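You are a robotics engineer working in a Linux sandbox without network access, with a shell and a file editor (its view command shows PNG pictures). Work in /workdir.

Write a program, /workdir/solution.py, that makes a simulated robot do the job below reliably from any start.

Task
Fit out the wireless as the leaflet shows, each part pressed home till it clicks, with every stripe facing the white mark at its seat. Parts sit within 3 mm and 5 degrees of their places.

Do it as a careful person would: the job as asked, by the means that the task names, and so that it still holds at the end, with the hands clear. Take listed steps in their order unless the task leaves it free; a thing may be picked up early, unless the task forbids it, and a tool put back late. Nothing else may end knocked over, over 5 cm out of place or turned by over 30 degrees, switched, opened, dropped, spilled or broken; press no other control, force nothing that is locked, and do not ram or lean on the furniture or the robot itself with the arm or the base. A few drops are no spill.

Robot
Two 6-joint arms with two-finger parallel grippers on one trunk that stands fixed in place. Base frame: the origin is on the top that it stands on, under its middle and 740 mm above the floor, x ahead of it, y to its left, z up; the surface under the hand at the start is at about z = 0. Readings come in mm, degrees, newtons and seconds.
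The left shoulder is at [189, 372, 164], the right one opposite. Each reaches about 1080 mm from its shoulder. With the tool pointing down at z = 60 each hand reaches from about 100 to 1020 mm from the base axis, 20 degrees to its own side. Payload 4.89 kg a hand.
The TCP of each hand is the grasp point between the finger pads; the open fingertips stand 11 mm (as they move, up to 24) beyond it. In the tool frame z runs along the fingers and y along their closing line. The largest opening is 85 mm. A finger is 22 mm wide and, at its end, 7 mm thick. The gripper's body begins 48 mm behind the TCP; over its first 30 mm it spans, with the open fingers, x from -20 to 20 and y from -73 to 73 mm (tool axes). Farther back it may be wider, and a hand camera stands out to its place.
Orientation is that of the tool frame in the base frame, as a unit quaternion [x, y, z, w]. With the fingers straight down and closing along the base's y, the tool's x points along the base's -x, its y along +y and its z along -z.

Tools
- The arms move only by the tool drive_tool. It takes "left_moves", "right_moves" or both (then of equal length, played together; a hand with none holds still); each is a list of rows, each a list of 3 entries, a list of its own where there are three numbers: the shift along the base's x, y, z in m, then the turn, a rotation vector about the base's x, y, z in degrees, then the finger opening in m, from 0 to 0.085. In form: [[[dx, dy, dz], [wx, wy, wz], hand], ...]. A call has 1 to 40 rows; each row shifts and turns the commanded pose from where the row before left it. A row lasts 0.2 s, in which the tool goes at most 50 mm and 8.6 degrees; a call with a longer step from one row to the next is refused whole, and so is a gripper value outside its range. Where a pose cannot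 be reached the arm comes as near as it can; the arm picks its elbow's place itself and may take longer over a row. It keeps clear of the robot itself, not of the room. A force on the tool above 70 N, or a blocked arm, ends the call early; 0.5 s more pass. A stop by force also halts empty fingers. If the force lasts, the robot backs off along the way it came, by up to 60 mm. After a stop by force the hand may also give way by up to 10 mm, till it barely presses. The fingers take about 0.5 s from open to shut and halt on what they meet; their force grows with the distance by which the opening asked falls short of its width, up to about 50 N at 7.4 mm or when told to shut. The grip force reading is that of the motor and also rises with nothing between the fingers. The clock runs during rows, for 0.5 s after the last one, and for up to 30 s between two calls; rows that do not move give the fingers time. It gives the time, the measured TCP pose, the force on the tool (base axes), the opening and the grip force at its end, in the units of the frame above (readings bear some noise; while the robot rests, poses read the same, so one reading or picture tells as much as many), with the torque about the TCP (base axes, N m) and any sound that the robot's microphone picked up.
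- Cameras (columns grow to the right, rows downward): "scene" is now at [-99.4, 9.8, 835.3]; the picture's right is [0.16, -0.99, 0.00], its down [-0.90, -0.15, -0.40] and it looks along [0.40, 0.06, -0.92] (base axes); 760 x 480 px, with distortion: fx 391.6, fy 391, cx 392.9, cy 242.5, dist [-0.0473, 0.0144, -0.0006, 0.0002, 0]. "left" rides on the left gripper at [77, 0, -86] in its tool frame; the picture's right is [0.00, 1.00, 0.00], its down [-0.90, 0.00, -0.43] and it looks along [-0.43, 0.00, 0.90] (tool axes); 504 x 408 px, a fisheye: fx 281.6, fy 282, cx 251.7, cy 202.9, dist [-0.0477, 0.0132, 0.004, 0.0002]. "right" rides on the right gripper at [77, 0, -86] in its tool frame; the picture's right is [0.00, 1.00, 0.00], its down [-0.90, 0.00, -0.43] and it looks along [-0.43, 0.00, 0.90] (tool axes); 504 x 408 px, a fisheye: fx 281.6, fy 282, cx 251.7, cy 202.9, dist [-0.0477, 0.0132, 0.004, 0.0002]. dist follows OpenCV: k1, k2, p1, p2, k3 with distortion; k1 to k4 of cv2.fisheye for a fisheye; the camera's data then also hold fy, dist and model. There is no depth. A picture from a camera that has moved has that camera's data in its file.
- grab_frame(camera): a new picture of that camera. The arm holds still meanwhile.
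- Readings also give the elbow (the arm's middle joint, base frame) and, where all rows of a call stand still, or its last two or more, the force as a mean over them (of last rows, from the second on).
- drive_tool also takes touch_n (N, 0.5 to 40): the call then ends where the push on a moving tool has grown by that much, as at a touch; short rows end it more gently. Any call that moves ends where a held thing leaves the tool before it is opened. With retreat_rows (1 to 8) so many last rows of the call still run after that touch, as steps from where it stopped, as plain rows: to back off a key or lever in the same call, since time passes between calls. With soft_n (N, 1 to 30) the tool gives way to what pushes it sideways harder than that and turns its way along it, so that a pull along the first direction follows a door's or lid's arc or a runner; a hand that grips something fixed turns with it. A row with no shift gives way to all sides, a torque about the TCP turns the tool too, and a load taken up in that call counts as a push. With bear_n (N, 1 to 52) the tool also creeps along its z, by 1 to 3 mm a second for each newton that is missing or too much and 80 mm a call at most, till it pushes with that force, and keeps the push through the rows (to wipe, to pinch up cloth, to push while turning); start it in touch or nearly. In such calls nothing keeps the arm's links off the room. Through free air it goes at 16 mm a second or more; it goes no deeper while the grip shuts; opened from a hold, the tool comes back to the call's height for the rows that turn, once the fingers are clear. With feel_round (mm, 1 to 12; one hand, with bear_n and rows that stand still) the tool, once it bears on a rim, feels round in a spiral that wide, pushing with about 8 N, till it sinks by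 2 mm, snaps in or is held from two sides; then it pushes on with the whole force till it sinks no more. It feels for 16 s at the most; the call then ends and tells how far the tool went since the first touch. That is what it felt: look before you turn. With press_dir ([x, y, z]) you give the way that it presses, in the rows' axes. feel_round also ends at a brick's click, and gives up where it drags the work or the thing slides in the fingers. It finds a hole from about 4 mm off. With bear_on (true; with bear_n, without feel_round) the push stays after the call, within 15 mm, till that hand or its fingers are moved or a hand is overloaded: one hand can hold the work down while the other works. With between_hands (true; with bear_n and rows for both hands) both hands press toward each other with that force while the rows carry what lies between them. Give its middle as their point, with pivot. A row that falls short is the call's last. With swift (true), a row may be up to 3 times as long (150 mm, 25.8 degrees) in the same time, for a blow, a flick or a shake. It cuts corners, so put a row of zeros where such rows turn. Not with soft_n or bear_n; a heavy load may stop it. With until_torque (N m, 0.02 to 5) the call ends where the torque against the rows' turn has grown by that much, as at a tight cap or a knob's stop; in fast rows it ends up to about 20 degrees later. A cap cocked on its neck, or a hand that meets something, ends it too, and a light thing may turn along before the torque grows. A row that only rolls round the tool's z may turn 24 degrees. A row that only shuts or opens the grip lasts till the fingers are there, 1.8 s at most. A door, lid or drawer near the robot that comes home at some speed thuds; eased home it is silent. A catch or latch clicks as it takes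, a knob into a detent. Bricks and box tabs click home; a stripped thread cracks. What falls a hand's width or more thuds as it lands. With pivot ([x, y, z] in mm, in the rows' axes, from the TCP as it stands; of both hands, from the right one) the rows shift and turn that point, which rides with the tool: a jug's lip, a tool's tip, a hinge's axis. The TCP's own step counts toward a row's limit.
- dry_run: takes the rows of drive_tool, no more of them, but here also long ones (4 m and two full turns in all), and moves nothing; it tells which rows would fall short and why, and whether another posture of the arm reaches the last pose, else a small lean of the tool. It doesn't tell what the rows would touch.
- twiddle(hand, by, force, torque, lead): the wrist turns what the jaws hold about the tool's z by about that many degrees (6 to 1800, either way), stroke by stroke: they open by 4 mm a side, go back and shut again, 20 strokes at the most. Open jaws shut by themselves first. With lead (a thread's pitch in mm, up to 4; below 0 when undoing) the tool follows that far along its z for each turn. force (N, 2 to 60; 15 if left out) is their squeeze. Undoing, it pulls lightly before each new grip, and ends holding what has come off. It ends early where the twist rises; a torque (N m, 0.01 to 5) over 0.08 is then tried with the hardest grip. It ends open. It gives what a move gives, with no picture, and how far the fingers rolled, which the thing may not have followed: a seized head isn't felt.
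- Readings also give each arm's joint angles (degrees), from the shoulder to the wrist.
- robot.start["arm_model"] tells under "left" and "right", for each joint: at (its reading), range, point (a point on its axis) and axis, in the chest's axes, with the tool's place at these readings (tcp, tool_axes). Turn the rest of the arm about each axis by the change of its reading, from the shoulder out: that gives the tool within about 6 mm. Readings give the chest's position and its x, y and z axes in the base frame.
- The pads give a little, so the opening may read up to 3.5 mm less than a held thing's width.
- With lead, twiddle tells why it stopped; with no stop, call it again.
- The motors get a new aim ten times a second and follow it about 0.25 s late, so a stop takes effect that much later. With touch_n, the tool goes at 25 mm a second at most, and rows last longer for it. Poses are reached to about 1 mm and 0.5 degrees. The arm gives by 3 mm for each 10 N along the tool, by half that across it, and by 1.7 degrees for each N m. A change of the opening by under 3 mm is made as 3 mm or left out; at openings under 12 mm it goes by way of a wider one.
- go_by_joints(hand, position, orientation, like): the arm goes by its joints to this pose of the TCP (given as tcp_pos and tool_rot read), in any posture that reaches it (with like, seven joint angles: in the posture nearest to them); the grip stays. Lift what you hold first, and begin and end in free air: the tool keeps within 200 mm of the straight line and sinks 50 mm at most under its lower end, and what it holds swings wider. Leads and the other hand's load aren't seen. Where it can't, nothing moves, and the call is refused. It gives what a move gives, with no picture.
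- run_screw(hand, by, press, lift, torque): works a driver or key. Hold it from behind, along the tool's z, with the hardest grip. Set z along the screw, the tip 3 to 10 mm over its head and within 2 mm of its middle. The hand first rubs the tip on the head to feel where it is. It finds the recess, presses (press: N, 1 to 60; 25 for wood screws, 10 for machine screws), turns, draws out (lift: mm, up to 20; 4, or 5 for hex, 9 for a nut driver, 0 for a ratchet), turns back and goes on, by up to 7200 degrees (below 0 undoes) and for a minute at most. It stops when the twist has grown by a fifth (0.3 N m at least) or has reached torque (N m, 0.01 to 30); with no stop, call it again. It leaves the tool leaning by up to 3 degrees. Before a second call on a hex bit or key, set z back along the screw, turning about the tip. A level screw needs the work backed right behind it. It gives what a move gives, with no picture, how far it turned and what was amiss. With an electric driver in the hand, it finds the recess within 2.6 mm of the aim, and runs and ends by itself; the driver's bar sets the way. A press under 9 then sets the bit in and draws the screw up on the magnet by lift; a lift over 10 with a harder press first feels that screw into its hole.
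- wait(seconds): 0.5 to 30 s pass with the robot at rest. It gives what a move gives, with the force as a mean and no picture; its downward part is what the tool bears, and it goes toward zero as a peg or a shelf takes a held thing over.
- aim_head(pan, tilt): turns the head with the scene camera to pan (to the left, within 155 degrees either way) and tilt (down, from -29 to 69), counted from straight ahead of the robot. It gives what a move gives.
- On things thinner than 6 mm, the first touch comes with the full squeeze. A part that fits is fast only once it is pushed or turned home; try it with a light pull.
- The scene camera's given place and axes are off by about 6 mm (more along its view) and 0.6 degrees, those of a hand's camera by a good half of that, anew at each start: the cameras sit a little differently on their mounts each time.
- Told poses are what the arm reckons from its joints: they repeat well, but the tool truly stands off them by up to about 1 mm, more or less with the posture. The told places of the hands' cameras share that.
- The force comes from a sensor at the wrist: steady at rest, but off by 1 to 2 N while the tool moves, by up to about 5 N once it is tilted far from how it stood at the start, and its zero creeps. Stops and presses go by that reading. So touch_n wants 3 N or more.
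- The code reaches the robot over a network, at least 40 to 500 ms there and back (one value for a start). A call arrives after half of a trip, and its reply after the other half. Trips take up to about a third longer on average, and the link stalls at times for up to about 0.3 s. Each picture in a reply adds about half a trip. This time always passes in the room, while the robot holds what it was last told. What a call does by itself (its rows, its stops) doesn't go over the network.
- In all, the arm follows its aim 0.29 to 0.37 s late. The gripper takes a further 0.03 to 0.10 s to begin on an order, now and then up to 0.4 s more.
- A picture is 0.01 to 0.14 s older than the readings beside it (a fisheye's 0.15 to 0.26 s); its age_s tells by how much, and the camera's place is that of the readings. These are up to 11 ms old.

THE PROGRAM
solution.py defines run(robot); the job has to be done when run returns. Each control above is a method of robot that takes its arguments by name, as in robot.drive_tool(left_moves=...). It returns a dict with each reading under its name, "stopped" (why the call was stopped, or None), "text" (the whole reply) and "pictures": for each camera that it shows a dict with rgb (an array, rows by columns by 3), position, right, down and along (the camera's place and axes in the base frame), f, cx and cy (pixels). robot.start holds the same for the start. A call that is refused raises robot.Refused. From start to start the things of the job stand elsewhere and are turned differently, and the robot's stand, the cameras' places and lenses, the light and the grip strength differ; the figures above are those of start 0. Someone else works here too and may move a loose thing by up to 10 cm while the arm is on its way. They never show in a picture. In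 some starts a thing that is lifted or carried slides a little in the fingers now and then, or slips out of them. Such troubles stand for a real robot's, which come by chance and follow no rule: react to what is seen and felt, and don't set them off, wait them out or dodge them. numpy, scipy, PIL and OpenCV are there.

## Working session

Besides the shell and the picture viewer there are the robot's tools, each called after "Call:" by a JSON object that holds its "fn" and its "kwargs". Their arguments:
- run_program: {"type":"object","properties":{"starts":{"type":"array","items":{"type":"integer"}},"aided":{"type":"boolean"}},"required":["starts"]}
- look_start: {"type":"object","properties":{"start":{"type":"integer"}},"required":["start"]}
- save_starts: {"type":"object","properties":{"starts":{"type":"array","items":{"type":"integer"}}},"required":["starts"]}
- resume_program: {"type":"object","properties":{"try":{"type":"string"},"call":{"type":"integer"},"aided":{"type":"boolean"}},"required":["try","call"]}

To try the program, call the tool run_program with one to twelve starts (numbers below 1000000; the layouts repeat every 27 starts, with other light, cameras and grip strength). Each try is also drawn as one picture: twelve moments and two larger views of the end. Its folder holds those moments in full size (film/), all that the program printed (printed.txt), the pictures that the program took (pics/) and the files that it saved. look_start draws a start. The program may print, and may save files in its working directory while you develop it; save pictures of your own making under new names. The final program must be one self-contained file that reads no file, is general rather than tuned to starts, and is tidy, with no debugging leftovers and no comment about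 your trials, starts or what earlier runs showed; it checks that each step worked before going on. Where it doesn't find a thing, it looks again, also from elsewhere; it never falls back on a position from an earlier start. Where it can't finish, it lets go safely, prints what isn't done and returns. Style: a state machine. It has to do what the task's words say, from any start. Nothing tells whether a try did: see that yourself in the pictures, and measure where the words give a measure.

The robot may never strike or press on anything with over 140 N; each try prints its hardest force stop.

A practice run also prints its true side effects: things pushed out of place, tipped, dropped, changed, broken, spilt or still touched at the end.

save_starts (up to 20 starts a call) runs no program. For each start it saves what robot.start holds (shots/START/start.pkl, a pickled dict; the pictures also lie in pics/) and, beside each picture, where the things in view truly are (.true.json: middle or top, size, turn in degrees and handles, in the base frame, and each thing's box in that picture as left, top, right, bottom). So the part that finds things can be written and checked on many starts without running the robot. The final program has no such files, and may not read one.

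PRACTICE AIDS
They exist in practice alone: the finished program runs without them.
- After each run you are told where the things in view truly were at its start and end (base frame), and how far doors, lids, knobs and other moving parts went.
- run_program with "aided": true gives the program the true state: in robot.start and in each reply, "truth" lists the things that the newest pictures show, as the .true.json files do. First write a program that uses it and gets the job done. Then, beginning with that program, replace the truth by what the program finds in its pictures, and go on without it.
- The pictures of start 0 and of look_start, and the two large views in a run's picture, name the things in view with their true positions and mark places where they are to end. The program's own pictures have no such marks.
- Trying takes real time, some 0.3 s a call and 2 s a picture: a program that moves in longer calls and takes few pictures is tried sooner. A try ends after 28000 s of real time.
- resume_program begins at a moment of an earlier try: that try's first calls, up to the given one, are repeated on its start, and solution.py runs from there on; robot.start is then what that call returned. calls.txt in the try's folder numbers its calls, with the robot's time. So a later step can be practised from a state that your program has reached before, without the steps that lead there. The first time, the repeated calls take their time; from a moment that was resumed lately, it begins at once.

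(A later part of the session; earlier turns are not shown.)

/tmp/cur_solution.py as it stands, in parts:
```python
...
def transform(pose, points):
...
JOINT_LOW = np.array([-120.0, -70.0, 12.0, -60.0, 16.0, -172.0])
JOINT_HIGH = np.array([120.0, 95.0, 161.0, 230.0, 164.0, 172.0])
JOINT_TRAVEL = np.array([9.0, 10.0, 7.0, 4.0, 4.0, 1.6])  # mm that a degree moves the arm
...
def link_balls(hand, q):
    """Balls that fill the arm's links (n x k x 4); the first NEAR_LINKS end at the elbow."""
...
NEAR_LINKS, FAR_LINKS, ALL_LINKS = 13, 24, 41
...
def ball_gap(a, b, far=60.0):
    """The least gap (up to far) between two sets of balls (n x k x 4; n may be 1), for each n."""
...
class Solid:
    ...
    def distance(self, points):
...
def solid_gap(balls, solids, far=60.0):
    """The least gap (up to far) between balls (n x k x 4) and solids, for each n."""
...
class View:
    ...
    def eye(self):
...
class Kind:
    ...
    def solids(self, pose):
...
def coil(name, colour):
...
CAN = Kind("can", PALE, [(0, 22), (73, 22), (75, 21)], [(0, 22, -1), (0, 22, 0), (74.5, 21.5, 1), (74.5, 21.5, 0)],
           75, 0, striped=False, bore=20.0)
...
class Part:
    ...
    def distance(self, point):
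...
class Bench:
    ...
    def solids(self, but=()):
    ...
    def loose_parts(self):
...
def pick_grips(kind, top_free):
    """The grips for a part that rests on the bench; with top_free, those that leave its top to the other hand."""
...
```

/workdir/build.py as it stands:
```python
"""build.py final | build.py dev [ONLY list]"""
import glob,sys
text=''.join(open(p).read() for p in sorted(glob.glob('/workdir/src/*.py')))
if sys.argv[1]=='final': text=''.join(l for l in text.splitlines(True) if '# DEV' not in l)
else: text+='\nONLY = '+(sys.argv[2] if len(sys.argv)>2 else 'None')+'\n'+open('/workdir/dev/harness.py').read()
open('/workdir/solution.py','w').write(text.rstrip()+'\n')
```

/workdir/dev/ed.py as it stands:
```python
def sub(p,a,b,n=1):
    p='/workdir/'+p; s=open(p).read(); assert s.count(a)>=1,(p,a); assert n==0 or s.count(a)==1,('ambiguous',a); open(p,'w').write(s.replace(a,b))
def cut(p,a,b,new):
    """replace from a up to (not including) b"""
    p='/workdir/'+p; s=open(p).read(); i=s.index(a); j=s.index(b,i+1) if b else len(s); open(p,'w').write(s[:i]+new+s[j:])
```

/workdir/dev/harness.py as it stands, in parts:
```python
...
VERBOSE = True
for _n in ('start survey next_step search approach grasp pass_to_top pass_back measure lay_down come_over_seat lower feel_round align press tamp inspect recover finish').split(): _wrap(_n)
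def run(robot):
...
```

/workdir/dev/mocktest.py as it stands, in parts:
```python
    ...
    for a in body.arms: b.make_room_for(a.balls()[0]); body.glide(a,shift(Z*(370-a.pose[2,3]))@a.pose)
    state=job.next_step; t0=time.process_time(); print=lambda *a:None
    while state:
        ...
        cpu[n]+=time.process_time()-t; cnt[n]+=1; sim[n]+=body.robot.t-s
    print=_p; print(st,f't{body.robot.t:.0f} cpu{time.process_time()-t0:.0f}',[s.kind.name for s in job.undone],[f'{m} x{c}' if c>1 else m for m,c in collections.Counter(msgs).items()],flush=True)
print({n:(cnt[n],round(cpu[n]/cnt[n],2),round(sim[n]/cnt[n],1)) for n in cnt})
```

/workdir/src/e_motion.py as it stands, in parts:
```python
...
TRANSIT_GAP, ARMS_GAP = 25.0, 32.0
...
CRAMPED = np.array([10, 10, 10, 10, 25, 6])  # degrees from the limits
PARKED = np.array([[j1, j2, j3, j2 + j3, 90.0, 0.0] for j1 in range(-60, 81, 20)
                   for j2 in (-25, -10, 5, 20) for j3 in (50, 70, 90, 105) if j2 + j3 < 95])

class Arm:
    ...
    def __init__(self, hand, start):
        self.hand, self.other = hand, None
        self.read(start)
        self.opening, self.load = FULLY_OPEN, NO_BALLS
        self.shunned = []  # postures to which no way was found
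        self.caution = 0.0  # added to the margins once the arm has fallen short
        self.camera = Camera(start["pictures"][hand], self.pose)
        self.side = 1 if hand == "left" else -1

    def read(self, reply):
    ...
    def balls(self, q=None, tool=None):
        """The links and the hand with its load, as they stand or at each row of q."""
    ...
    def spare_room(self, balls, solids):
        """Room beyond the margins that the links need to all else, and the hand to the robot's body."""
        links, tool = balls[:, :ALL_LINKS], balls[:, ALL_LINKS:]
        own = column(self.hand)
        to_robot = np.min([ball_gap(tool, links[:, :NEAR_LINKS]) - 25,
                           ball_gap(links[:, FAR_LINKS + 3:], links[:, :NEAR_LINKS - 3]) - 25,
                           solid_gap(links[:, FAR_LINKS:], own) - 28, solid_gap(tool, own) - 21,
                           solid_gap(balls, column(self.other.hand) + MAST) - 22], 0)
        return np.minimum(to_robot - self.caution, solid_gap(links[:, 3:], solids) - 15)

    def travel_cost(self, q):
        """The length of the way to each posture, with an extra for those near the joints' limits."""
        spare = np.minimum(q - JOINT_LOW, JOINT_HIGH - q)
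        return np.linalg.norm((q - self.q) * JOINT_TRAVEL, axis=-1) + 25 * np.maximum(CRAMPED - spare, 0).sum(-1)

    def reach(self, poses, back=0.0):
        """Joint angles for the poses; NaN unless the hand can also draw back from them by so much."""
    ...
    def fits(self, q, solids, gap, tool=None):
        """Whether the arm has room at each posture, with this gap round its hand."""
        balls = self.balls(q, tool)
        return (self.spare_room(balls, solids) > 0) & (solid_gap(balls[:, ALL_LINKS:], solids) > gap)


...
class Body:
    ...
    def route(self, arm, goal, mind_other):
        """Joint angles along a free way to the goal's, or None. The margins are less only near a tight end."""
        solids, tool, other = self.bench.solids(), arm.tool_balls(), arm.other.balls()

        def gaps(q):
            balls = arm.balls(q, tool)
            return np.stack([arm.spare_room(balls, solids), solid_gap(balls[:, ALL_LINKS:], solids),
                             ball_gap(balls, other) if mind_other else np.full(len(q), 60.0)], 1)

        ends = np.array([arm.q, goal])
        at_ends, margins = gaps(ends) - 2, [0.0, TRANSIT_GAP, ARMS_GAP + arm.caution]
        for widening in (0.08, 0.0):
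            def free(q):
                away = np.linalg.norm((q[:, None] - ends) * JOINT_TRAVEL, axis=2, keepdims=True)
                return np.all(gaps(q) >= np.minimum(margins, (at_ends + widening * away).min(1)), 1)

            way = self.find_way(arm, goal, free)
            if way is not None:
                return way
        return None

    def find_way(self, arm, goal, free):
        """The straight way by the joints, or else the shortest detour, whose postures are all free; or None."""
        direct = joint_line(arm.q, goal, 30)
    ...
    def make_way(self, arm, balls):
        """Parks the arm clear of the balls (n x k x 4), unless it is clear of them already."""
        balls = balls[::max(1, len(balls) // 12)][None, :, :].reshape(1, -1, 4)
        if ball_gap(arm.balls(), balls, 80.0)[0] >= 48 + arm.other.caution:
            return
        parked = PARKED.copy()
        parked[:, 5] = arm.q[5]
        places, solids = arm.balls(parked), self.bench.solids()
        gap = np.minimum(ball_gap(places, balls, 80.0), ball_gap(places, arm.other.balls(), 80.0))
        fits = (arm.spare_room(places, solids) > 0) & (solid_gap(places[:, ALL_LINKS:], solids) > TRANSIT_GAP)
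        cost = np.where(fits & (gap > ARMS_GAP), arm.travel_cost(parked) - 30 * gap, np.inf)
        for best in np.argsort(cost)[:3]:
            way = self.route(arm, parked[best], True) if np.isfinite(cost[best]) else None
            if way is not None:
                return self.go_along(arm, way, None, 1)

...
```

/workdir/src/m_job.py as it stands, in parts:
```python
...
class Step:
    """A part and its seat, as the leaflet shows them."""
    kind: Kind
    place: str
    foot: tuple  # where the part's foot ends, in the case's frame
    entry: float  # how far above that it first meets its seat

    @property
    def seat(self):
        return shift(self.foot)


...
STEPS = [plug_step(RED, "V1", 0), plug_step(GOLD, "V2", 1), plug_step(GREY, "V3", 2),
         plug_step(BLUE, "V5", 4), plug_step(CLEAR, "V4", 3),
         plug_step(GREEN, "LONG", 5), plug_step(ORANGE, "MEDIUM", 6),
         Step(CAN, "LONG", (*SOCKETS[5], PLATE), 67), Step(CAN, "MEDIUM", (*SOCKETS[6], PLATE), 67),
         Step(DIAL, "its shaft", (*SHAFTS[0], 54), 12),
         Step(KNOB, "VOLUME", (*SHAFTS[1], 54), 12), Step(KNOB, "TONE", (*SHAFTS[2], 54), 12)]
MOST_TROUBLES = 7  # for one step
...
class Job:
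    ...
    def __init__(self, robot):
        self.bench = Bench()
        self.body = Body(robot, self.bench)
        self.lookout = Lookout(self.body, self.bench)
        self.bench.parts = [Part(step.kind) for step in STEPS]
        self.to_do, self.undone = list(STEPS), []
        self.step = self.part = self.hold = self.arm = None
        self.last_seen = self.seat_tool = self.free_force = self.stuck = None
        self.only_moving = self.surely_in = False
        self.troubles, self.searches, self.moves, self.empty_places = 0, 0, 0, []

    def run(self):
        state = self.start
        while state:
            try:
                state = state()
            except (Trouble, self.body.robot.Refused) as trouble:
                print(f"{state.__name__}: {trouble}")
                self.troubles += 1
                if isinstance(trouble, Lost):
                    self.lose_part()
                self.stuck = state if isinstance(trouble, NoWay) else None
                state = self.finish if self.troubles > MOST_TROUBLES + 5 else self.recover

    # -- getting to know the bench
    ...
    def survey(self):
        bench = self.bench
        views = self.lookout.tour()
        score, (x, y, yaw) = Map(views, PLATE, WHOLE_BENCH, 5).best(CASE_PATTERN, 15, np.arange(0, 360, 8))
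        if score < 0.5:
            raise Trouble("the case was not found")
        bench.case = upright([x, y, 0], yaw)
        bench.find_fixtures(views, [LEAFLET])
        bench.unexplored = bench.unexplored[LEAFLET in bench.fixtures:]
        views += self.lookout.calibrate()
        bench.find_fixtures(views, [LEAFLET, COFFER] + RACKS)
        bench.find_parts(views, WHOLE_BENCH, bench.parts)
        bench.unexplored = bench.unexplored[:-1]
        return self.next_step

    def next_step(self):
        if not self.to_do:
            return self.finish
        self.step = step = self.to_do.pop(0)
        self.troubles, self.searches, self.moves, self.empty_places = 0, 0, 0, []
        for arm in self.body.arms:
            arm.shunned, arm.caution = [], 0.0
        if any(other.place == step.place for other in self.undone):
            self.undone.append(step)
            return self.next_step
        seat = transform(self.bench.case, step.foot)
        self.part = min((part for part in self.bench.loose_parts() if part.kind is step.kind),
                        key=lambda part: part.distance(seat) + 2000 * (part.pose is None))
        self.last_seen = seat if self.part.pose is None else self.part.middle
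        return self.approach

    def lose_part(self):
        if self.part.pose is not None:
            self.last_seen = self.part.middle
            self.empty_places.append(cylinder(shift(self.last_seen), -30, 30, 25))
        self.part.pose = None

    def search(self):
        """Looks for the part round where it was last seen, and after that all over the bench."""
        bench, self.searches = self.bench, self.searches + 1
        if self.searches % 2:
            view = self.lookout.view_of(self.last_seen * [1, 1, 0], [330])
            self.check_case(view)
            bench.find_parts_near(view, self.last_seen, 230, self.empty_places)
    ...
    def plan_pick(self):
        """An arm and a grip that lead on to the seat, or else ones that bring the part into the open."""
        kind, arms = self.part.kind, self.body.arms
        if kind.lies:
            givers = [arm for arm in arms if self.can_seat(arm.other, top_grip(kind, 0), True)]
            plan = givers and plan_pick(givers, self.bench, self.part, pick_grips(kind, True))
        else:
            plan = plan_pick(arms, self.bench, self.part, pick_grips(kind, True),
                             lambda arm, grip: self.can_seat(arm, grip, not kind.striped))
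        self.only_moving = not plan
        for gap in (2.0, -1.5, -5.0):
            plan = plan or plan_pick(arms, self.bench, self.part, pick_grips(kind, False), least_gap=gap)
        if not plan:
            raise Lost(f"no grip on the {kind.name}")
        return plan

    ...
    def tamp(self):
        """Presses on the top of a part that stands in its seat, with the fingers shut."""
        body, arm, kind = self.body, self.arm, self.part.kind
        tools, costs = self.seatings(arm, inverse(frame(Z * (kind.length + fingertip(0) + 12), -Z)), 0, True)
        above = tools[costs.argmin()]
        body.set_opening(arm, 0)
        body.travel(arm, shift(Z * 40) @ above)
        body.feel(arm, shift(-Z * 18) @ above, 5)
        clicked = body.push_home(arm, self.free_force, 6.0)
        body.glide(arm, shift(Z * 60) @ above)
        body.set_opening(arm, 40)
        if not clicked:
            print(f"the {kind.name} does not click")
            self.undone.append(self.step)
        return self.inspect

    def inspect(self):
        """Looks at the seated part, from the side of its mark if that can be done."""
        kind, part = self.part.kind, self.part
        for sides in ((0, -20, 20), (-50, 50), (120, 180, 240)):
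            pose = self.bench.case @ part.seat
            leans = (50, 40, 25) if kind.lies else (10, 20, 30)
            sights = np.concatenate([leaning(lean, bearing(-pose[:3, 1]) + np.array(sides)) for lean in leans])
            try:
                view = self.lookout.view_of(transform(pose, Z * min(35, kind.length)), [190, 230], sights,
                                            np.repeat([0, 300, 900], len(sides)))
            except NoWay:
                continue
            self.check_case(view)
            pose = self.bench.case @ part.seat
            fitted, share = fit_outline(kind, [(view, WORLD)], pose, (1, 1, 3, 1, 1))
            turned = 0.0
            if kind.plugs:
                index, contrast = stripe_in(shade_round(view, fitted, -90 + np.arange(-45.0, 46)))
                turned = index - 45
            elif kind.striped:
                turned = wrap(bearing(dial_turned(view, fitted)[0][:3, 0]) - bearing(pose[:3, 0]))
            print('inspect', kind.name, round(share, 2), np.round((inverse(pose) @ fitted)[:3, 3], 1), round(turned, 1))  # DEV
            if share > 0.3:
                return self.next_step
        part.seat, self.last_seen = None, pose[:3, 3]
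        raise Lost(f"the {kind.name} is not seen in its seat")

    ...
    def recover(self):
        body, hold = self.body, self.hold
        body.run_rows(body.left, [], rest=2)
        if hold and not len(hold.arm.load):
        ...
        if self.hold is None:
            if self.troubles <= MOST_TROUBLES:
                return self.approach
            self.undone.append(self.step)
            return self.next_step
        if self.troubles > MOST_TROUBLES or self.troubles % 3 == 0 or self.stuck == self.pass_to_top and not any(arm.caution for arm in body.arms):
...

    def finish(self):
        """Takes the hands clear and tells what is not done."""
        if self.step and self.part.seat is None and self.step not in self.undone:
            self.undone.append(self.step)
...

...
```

```bash
cd /workdir && cat > /tmp/e1.py <<'EOF'
exec(open('/workdir/dev/ed.py').read())
E='src/e_motion.py'; J='src/m_job.py'
sub(E,'''PARKED = np.array([[j1, j2, j3, j2 + j3, 90.0, 0.0] for j1 in range(-60, 81, 20)
                   for j2 in (-25, -10, 5, 20) for j3 in (50, 70, 90, 105) if j2 + j3 < 95])''',
'''SHOULDER_GAP = 6.0
PARKED = np.array([[j1, j2, j3, j2 + j3, 90.0, 0.0] for j1 in range(-80, 101, 20)
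                   for j2 in (-25, -10, 5, 20) for j3 in (30, 50, 70, 90, 105) if 10 < j2 + j3 < 95])''')
sub(E,'''        self.caution = 0.0  # added to the margins once the arm has fallen short
''','''        self.caution = 0.0  # added to the margins once the arm has fallen short
        self.stop = JOINT_LOW[0]  # how far the first joint can swing outward once all parts are seated
''')
sub(E,'''        return np.minimum(to_robot - self.caution, solid_gap(links[:, 3:], solids) - 15)

    def travel_cost(self, q):
        """The length of the way to each posture, with an extra for those near the joints' limits."""
        spare = np.minimum(q - JOINT_LOW, JOINT_HIGH - q)
        return np.linalg.norm((q - self.q) * JOINT_TRAVEL, axis=-1) + 25 * np.maximum(CRAMPED - spare, 0).sum(-1)
''','''        return np.min([to_robot - self.caution, solid_gap(links[:, 3:], solids) - 15,
                       solid_gap(links[:, 2:3], solids) - SHOULDER_GAP], 0)

    def find_stop(self, solids):
        """Notes how far outward the shoulder can swing before it meets one of the solids."""
        q = np.outer(np.arange(JOINT_LOW[0], 30), np.eye(6)[0])
        barred = solid_gap(link_balls(self.hand, q)[:, 2:3], solids) < SHOULDER_GAP + 2
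        self.stop = q[barred, 0].max(initial=JOINT_LOW[0])

    def travel_cost(self, q):
        """The length of the way to each posture, with extras for those near the joints' limits or past the stop."""
        cramped = np.maximum(CRAMPED - np.minimum(q - JOINT_LOW, JOINT_HIGH - q), 0).sum(-1)
        return np.linalg.norm((q - self.q) * JOINT_TRAVEL, axis=-1) + 25 * cramped + 2e4 * (q[..., 0] < self.stop)
''')
sub(E,'''        return (self.spare_room(balls, solids) > 0) & (solid_gap(balls[:, ALL_LINKS:], solids) > gap)
''','''        roomy = (self.spare_room(balls, solids) > 0) & (solid_gap(balls[:, ALL_LINKS:], solids) > gap)
        return roomy & ~np.isnan(q[:, 0])
''')
sub(E,'''        places, solids = arm.balls(parked), self.bench.solids()
        gap = np.minimum(ball_gap(places, balls, 80.0), ball_gap(places, arm.other.balls(), 80.0))
        fits = (arm.spare_room(places, solids) > 0) & (solid_gap(places[:, ALL_LINKS:], solids) > TRANSIT_GAP)
        cost = np.where(fits & (gap > ARMS_GAP), arm.travel_cost(parked) - 30 * gap, np.inf)
''','''        parked = parked[arm.fits(parked, self.bench.solids(), TRANSIT_GAP)]
        places = arm.balls(parked)
        gap = np.minimum(ball_gap(places, balls, 80.0), ball_gap(places, arm.other.balls(), 80.0))
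        cost = np.where(gap > ARMS_GAP, arm.travel_cost(parked) - 30 * gap, np.inf)
''')
# steps
sub(J,'''    entry: float  # how far above that it first meets its seat
''','''    entry: float  # how far above that it first meets its seat
    fetches: Part = None  # if the step is only to bring this part nearer
''')
sub(J,"self.to_do, self.undone = list(STEPS), []","self.to_do, self.done = list(STEPS), []")
cut(J,'''        bench.unexplored = bench.unexplored[:-1]''','''    def lose_part''','''        bench.unexplored = bench.unexplored[:-1]
        return self.plan_ahead

    def plan_ahead(self):
        """Seated valves may bar an arm's swing; the parts that it could then not reach are fetched first."""
        bench, arms = self.bench, self.body.arms
        for arm in arms:
            arm.find_stop([solid for step in STEPS for solid in step.kind.solids(bench.case @ step.seat)])
        for step, part in zip(STEPS, bench.parts):
            if part.pose is not None and max(arm.stop for arm in arms) > JOINT_LOW[0]:
                arm, grip = plan_pick(arms, bench, part, pick_grips(part.kind, True)) or (None, None)
                if arm and arm.reach(part.pose @ grip.tool)[0, 0] < arm.stop + 8:
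                    self.to_do.insert(0, replace(step, fetches=part))
        return self.next_step

    def next_step(self):
        if not self.to_do:
            return self.finish
        self.step = step = self.to_do.pop(0)
        self.troubles, self.searches, self.moves, self.empty_places = 0, 0, 0, []
        for arm in self.body.arms:
            arm.shunned, arm.caution = [], 0.0
        if step.kind is CAN and not step.fetches and step.place not in [coil.place for coil in self.done]:
            return self.next_step
        seat = transform(self.bench.case, step.foot)
        self.part = step.fetches or min((part for part in self.bench.loose_parts() if part.kind is step.kind),
                                        key=lambda part: part.distance(seat) + 2000 * (part.pose is None))
        self.last_seen = seat if self.part.pose is None else self.part.middle
        return self.approach

''')
sub(J,'''        if kind.lies:
            givers =''','''        if self.step.fetches:
            plan = None
        elif kind.lies:
            givers =''')
sub(J,'''        self.troubles += 1
        return self.approach if self.troubles <= MOST_TROUBLES else self.recover

    # -- seating''','''        self.troubles += 1
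        if self.step.fetches or self.troubles > MOST_TROUBLES:
            return self.next_step
        return self.approach

    # -- seating''')
sub(J,'''            print(f"the {kind.name} does not click")
            self.undone.append(self.step)
        return self.inspect''','''            print(f"the {kind.name} does not click")
        return self.inspect if clicked else self.next_step''')
sub(J,'''            if share > 0.3:
                return self.next_step''','''            if share > 0.3:
                self.done.append(self.step)
                return self.next_step''')
sub(J,'''            if self.troubles <= MOST_TROUBLES:
                return self.approach
            self.undone.append(self.step)
            return self.next_step''','''            return self.approach if self.troubles <= MOST_TROUBLES else self.next_step''')
cut(J,'''        if self.step and self.part.seat is None and''','''        return None


def run''','''        for step in STEPS:
            if step not in self.done:
                print(f"Not done: {step.kind.name} at {step.place}")
''')
sub('dev/mocktest.py',"state=job.next_step;","state=job.plan_ahead;")
sub('dev/mocktest.py',"[s.kind.name for s in job.undone]","[s.kind.name for s in STEPS if s not in job.done]")
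sub('dev/harness.py',"start survey next_step","start survey plan_ahead next_step")
EOF
python3 /tmp/e1.py && python3 build.py dev && (python3 dev/mocktest.py "[7,6,15,16,0,1,2,3,4,5,8,9,10,11]" > /tmp/m1.txt 2>&1 & python3 dev/mocktest.py "[12,13,14,17,18,19,20,21,22,23,24,25,26]" > /tmp/m2.txt 2>&1; wait; cat /tmp/m1.txt /tmp/m2.txt | cut -c1-400)
```

```text
7 t861 cpu27 [] ['dial:lay_down', 'can:lay_down', 'clear valve:lay_down']
6 t873 cpu36 [] ['red valve:approach:no free way for the right arm', 'red valve:lay_down', 'orange coil:pass_back']
15 t786 cpu26 [] []
16 t825 cpu30 [] []
0 t786 cpu42 [] []
1 t794 cpu33 [] ['gold valve:lay_down']
2 t766 cpu23 [] []
3 t811 cpu27 [] []
4 t745 cpu23 [] []
5 t853 cpu41 [] ['gold valve:lay_down', "can:pass_to_top:the hands can't meet", 'can:lay_down']
8 t759 cpu23 [] []
9 t781 cpu21 [] []
10 t776 cpu18 [] []
11 t876 cpu23 [] ['clear valve:pass_back']
{'plan_ahead': (14, 0.12, 0.0), 'next_step': (185, 0.0, 0.0), 'approach': (176, 0.68, 9.7), 'grasp': (175, 0.23, 8.2), 'lay_down': (7, 0.23, 11.7), 'pass_to_top': (129, 0.34, 19.3), 'measure': (128, 0.31, 17.1), 'come_over_seat': (170, 0.54, 7.8), 'lower': (168, 0.0, 2.0), 'press': (168, 0.0, 4.2), 'inspect': (168, 0.32, 5.6), 'finish': (14, 0.0, 0.0), 'recover': (2, 0.0, 2.0), 'pass_back': (2, 0.
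12 t792 cpu27 [] []
13 t897 cpu26 [] ['red valve:pass_back', 'orange coil:pass_back']
14 t794 cpu29 [] []
17 t796 cpu28 [] []
18 t793 cpu24 [] ['green coil:pass_back']
19 t793 cpu29 [] []
20 t768 cpu24 [] []
21 t740 cpu21 [] []
22 t744 cpu24 [] []
23 t785 cpu24 [] []
24 t839 cpu33 [] ['red valve:lay_down']
25 t768 cpu28 [] []
26 t794 cpu23 [] []
{'plan_ahead': (13, 0.0, 0.0), 'next_step': (169, 0.0, 0.0), 'approach': (157, 0.58, 8.9), 'grasp': (157, 0.17, 8.2), 'pass_to_top': (120, 0.35, 19.4), 'measure': (120, 0.33, 17.1), 'come_over_seat': (159, 0.59, 8.2), 'lower': (156, 0.0, 2.0), 'press': (156, 0.0, 4.2), 'inspect': (156, 0.28, 5.6), 'finish': (13, 0.0, 0.0), 'pass_back': (3, 0.69, 16.4), 'lay_down': (1, 0.07, 8.0)}
```

Call:
{"fn": "run_program", "kwargs": {"starts": [27,28,32,33,34,35], "aided": true}}

```text
start 27: the program ran to its end; ended at 1159 s after 573 calls; force stops 0; side effects: none; picture: runs/021_start27/film.png
truly, at the start (base frame, mm): wireless case middle [336.0, 135.0, 33.0], turned -90.0 degrees; red valve middle [195.0, 508.0, 15.0], turned 22.0 degrees; gold valve middle [320.0, 346.0, 15.0], turned 13.0 degrees; grey valve middle [267.0, 610.0, 21.0], turned 56.0 degrees; clear valve middle [426.0, -360.0, 19.0], turned 66.0 degrees; blue valve middle [149.0, 164.0, 17.0], turned -154.0 degrees; green coil middle [401.0, 453.0, 15.0], turned 109.0 degrees; screening can middle [171.0, 269.0, 22.0], turned 114.0 degrees; orange coil middle [391.0, -251.0, 15.0], turned -88.0 degrees; screening can middle [417.0, -163.0, 22.0], turned 108.0 degrees; fluted knob middle [157.0, 353.0, 9.0], turned -176.0 degrees; fluted knob middle [139.0, -44.0, 9.0], turned 81.0 degrees; tuning dial middle [118.0, -276.0, 11.0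], turned 154.0 degrees; wireless leaflet middle [606.0, 204.0, 133.0], turned -97.0 degrees; short valve rack middle [266.0, -165.0, 11.0], turned -90.0 degrees; long valve rack middle [266.0, 450.0, 11.0], turned -90.0 degrees
truly, at the end (base frame, mm): wireless case middle [336.0, 135.0, 33.0], turned -90.0 degrees; red valve middle [388.0, 255.0, 97.0], turned -90.0 degrees; gold valve middle [388.0, 195.0, 101.0], turned -90.0 degrees; grey valve middle [388.0, 135.0, 104.0], turned -90.0 degrees; clear valve middle [388.0, 75.0, 107.0], turned -90.0 degrees; blue valve middle [388.0, 15.0, 102.0], turned -89.0 degrees; screening can middle [296.0, 255.0, 88.0], turned -121.0 degrees; screening can middle [296.0, 15.0, 88.0], turned 119.0 degrees; fluted knob middle [291.0, 195.0, 63.0], turned 140.0 degrees; fluted knob middle [291.0, 75.0, 63.0], turned 54.0 degrees; tuning dial middle [296.0, 135.0, 65.0], turned -87.0 degrees; short valve rack middle [266.0, -165.0, 11.0], turned -90.0 degrees; long valve rack middle [267.0, 450.0, 11.0], turned -90.0 degrees; wireless leaflet middle [606.0, 204.0, 133.0], turned -97.0 degrees
truly, parts that move: coffer lid turns from 0 (shut) to 100 (open) degrees: -0 at the start, -0 to -0 on the way, -0 at the end
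end 1158.3 cpu 48 MB 236

start 28: the program ran to its end; ended at 1215 s after 602 calls; force stops 0; side effects: none; picture: runs/021_start28/film.png
truly, at the start (base frame, mm): wireless case middle [297.0, -67.0, 33.0], turned -28.0 degrees; red valve middle [152.0, 253.0, 15.0], turned -33.0 degrees; gold valve middle [253.0, 173.0, 15.0], turned -10.0 degrees; grey valve middle [425.0, 308.0, 18.0], turned 108.0 degrees; clear valve middle [292.0, -509.0, 19.0], turned -67.0 degrees; blue valve middle [324.0, -448.0, 17.0], turned 23.0 degrees; green coil middle [469.0, 252.0, 16.0], turned 26.0 degrees; screening can middle [330.0, 196.0, 22.0], turned 152.0 degrees; orange coil middle [390.0, -350.0, 15.0], turned 48.0 degrees; screening can middle [399.0, -280.0, 22.0], turned 152.0 degrees; fluted knob middle [286.0, 371.0, 9.0], turned -68.0 degrees; fluted knob middle [443.0, -474.0, 9.0], turned -3.0 degrees; tuning dial middle [532.0, -309.0, 11.0], turned -52.0 degrees; wireless leaflet middle [622.0, -36.0, 133.0], turned -88.0 degrees; coffer lid middle [645.0, -525.0, 59.0], turned to -0.0 degrees (shut 0.0, open 100.0); spares coffer middle [646.0, -525.0, 28.0], turned -84.0 degrees
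truly, at the end (base frame, mm): wireless case middle [297.0, -67.0, 33.0], turned -28.0 degrees; red valve middle [215.0, 35.0, 97.0], turned -28.0 degrees; gold valve middle [268.0, 7.0, 101.0], turned -28.0 degrees; grey valve middle [321.0, -21.0, 104.0], turned -28.0 degrees; clear valve middle [374.0, -49.0, 107.0], turned -29.0 degrees; blue valve middle [427.0, -77.0, 102.0], turned -28.0 degrees; screening can middle [172.0, -47.0, 88.0], turned -98.0 degrees; screening can middle [384.0, -159.0, 88.0], turned 2.0 degrees; fluted knob middle [329.0, -135.0, 63.0], turned -124.0 degrees; fluted knob middle [223.0, -79.0, 63.0], turned 72.0 degrees; tuning dial middle [278.0, -103.0, 65.0], turned -27.0 degrees; wireless leaflet middle [622.0, -36.0, 133.0], turned -88.0 degrees; short valve rack middle [227.0, -404.0, 11.0], turned -54.0 degrees; long valve rack middle [210.0, 226.0, 11.0], turned -91.0 degrees
truly, parts that move: coffer lid turns from 0 (shut) to 100 (open) degrees: -0 at the start, -0 to -0 on the way, -0 at the end
end 1214.7 cpu 53 MB 243

start 32: the program ran to its end; ended at 1239 s after 651 calls; force stops 0; side effects: none; picture: runs/021_start32/film.png
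truly, at the start (base frame, mm): wireless case middle [253.0, 50.0, 33.0], turned 15.0 degrees; red valve middle [335.0, 261.0, 15.0], turned 72.0 degrees; gold valve middle [281.0, 183.0, 15.0], turned -77.0 degrees; grey valve middle [329.0, 468.0, 18.0], turned -47.0 degrees; clear valve middle [441.0, -178.0, 19.0], turned 9.0 degrees; blue valve middle [367.0, -142.0, 17.0], turned -4.0 degrees; green coil middle [431.0, 354.0, 16.0], turned 21.0 degrees; screening can middle [142.0, 531.0, 22.0], turned 52.0 degrees; orange coil middle [198.0, -411.0, 15.0], turned 96.0 degrees; screening can middle [301.0, -194.0, 22.0], turned 89.0 degrees; fluted knob middle [93.0, 255.0, 9.0], turned -173.0 degrees; fluted knob middle [456.0, -381.0, 9.0], turned -22.0 degrees; tuning dial middle [363.0, -307.0, 11.0], turned -105.0 degrees; coffer lid middle [595.0, -425.0, 59.0], turned to -0.0 degrees (shut 0.0, open 100.0); spares coffer middle [596.0, -425.0, 28.0], turned -84.0 degrees; wireless leaflet middle [582.0, 9.0, 133.0], turned -90.0 degrees
truly, at the end (base frame, mm): wireless case middle [253.0, 50.0, 33.0], turned 16.0 degrees; red valve middle [123.0, 68.0, 97.0], turned 16.0 degrees; gold valve middle [181.0, 84.0, 101.0], turned 16.0 degrees; grey valve middle [239.0, 100.0, 104.0], turned 16.0 degrees; clear valve middle [296.0, 117.0, 107.0], turned 18.0 degrees; blue valve middle [354.0, 133.0, 102.0], turned 15.0 degrees; screening can middle [379.0, 44.0, 88.0], turned -94.0 degrees; orange coil middle [379.0, 44.0, 84.0], turned 17.0 degrees; screening can middle [148.0, -21.0, 88.0], turned 6.0 degrees; fluted knob middle [207.0, -9.0, 63.0], turned 136.0 degrees; fluted knob middle [323.0, 23.0, 63.0], turned 54.0 degrees; tuning dial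 middle [263.0, 12.0, 65.0], turned 16.0 degrees; wireless leaflet middle [582.0, 9.0, 133.0], turned -90.0 degrees; long valve rack middle [216.0, 350.0, 11.0], turned -90.0 degrees; short valve rack middle [216.0, -265.0, 11.0], turned -90.0 degrees
truly, parts that move: coffer lid turns from 0 (shut) to 100 (open) degrees: -0 at the start, -0 to -0 on the way, -0 at the end
end 1238.9 cpu 61 MB 242

start 33: the program ran to its end; ended at 1263 s after 630 calls; force stops 0; side effects: none; picture: runs/021_start33/film.png
truly, at the start (base frame, mm): wireless case middle [344.0, -186.0, 33.0], turned -91.0 degrees; red valve middle [170.0, 336.0, 15.0], turned 67.0 degrees; gold valve middle [390.0, 234.0, 15.0], turned -77.0 degrees; grey valve middle [162.0, 262.0, 18.0], turned 161.0 degrees; clear valve middle [500.0, -406.0, 19.0], turned 169.0 degrees; blue valve middle [323.0, -486.0, 17.0], turned 179.0 degrees; green coil middle [336.0, 92.0, 15.0], turned 37.0 degrees; screening can middle [141.0, 167.0, 22.0], turned 76.0 degrees; orange coil middle [619.0, -480.0, 15.0], turned 82.0 degrees; screening can middle [340.0, -410.0, 22.0], turned 58.0 degrees; fluted knob middle [143.0, 22.0, 9.0], turned -122.0 degrees; fluted knob middle [174.0, -341.0, 9.0], turned 120.0 degrees; tuning dial middle [409.0, -519.0, 11.0], turned 33.0 degrees; wireless leaflet middle [629.0, -85.0, 133.0], turned -90.0 degrees; coffer lid middle [646.0, -625.0, 59.0], turned to -0.0 degrees (shut 0.0, open 100.0); spares coffer middle [646.0, -625.0, 28.0], turned -84.0 degrees
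truly, at the end (base frame, mm): wireless case middle [343.0, -186.0, 33.0], turned -91.0 degrees; red valve middle [396.0, -67.0, 97.0], turned -91.0 degrees; gold valve middle [396.0, -127.0, 101.0], turned -91.0 degrees; grey valve middle [395.0, -187.0, 104.0], turned -91.0 degrees; clear valve middle [394.0, -247.0, 107.0], turned -91.0 degrees; blue valve middle [393.0, -307.0, 102.0], turned -90.0 degrees; screening can middle [304.0, -66.0, 88.0], turned -71.0 degrees; screening can middle [301.0, -306.0, 88.0], turned 139.0 degrees; fluted knob middle [299.0, -126.0, 63.0], turned -166.0 degrees; fluted knob middle [297.0, -246.0, 63.0], turned 129.0 degrees; tuning dial middle [303.0, -186.0, 65.0], turned -87.0 degrees; short valve rack middle [266.0, -465.0, 11.0], turned -90.0 degrees; wireless leaflet middle [629.0, -85.0, 133.0], turned -90.0 degrees
truly, parts that move: coffer lid turns from 0 (shut) to 100 (open) degrees: -0 at the start, -0 to -0 on the way, -0 at the end
end 1262.8 cpu 63 MB 235

start 34: the program ran to its end; ended at 1437 s after 687 calls; force stops 0; side effects: none; picture: runs/021_start34/film.png
truly, at the start (base frame, mm): wireless case middle [273.0, -178.0, 33.0], turned 91.0 degrees; red valve middle [385.0, 130.0, 15.0], turned -50.0 degrees; gold valve middle [208.0, 119.0, 15.0], turned 163.0 degrees; grey valve middle [173.0, 261.0, 18.0], turned -146.0 degrees; clear valve middle [536.0, -577.0, 19.0], turned -161.0 degrees; blue valve middle [482.0, -149.0, 17.0], turned 79.0 degrees; green coil middle [273.0, 311.0, 15.0], turned 49.0 degrees; screening can middle [403.0, 38.0, 22.0], turned 18.0 degrees; orange coil middle [482.0, -304.0, 15.0], turned 115.0 degrees; screening can middle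 [387.0, -466.0, 22.0], turned -68.0 degrees; fluted knob middle [431.0, 179.0, 9.0], turned 17.0 degrees; fluted knob middle [186.0, -572.0, 9.0], turned 123.0 degrees; tuning dial middle [295.0, -614.0, 11.0], turned 87.0 degrees; short valve rack middle [266.0, -465.0, 11.0], turned -90.0 degrees; coffer lid middle [646.0, -625.0, 59.0], turned to -0.0 degrees (shut 0.0, open 100.0); wireless leaflet middle [625.0, -165.0, 133.0], turned -90.0 degrees
truly, at the end (base frame, mm): wireless case middle [273.0, -178.0, 33.0], turned 91.0 degrees; red valve middle [223.0, -299.0, 97.0], turned 92.0 degrees; gold valve middle [222.0, -239.0, 101.0], turned 91.0 degrees; grey valve middle [221.0, -179.0, 104.0], turned 91.0 degrees; clear valve middle [220.0, -119.0, 107.0], turned 92.0 degrees; blue valve middle [219.0, -59.0, 102.0], turned 91.0 degrees; screening can middle [311.0, -57.0, 88.0], turned -109.0 degrees; screening can middle [315.0, -297.0, 88.0], turned -99.0 degrees; fluted knob middle [317.0, -117.0, 63.0], turned 16.0 degrees; fluted knob middle [319.0, -237.0, 63.0], turned 77.0 degrees; tuning dial middle [313.0, -177.0, 65.0], turned 91.0 degrees; long valve rack middle [266.0, 150.0, 11.0], turned -90.0 degrees; wireless leaflet middle [625.0, -165.0, 133.0], turned -90.0 degrees; short valve rack middle [266.0, -465.0, 11.0], turned -90.0 degrees
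truly, parts that move: coffer lid turns from 0 (shut) to 100 (open) degrees: -0 at the start, -0 to -0 on the way, -0 at the end
end 1436.5 cpu 60 MB 239

start 35: the program ran to its end; ended at 1129 s after 590 calls; force stops 0; side effects: none; picture: runs/021_start35/film.png
truly, at the start (base frame, mm): wireless case middle [336.0, 35.0, 33.0], turned -90.0 degrees; red valve middle [352.0, 317.0, 15.0], turned 122.0 degrees; gold valve middle [350.0, 453.0, 15.0], turned 161.0 degrees; grey valve middle [174.0, 135.0, 18.0], turned -131.0 degrees; clear valve middle [424.0, -392.0, 19.0], turned -169.0 degrees; blue valve middle [159.0, -84.0, 17.0], turned 142.0 degrees; green coil middle [484.0, 233.0, 15.0], turned 169.0 degrees; screening can middle [60.0, 253.0, 22.0], turned 147.0 degrees; orange coil middle [448.0, -187.0, 15.0], turned -24.0 degrees; screening can middle [488.0, -91.0, 22.0], turned 4.0 degrees; fluted knob middle [340.0, 254.0, 9.0], turned 117.0 degrees; fluted knob middle [456.0, -276.0, 9.0], turned 72.0 degrees; tuning dial middle [110.0, -243.0, 11.0], turned 129.0 degrees; wireless leaflet middle [625.0, 35.0, 133.0], turned -90.0 degrees; coffer lid middle [645.0, -425.0, 59.0], turned to -0.0 degrees (shut 0.0, open 100.0); spares coffer middle [646.0, -425.0, 28.0], turned -84.0 degrees
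truly, at the end (base frame, mm): wireless case middle [336.0, 35.0, 33.0], turned -90.0 degrees; red valve middle [387.0, 155.0, 97.0], turned -89.0 degrees; gold valve middle [388.0, 95.0, 101.0], turned -90.0 degrees; grey valve middle [388.0, 35.0, 104.0], turned -90.0 degrees; clear valve middle [388.0, -25.0, 107.0], turned -90.0 degrees; blue valve middle [388.0, -85.0, 102.0], turned -91.0 degrees; screening can middle [295.0, 155.0, 88.0], turned -150.0 degrees; screening can middle [296.0, -85.0, 88.0], turned 100.0 degrees; fluted knob middle [291.0, 95.0, 63.0], turned 99.0 degrees; fluted knob middle [291.0, -25.0, 63.0], turned 84.0 degrees; tuning dial middle [296.0, 35.0, 65.0], turned -85.0 degrees; short valve rack middle [266.0, -265.0, 11.0], turned -90.0 degrees; wireless leaflet middle [625.0, 35.0, 133.0], turned -90.0 degrees; long valve rack middle [266.0, 350.0, 11.0], turned -90.0 degrees
truly, parts that move: coffer lid turns from 0 (shut) to 100 (open) degrees: -0 at the start, -0 to -0 on the way, -0 at the end
end 1128.4 cpu 44 MB 241
```

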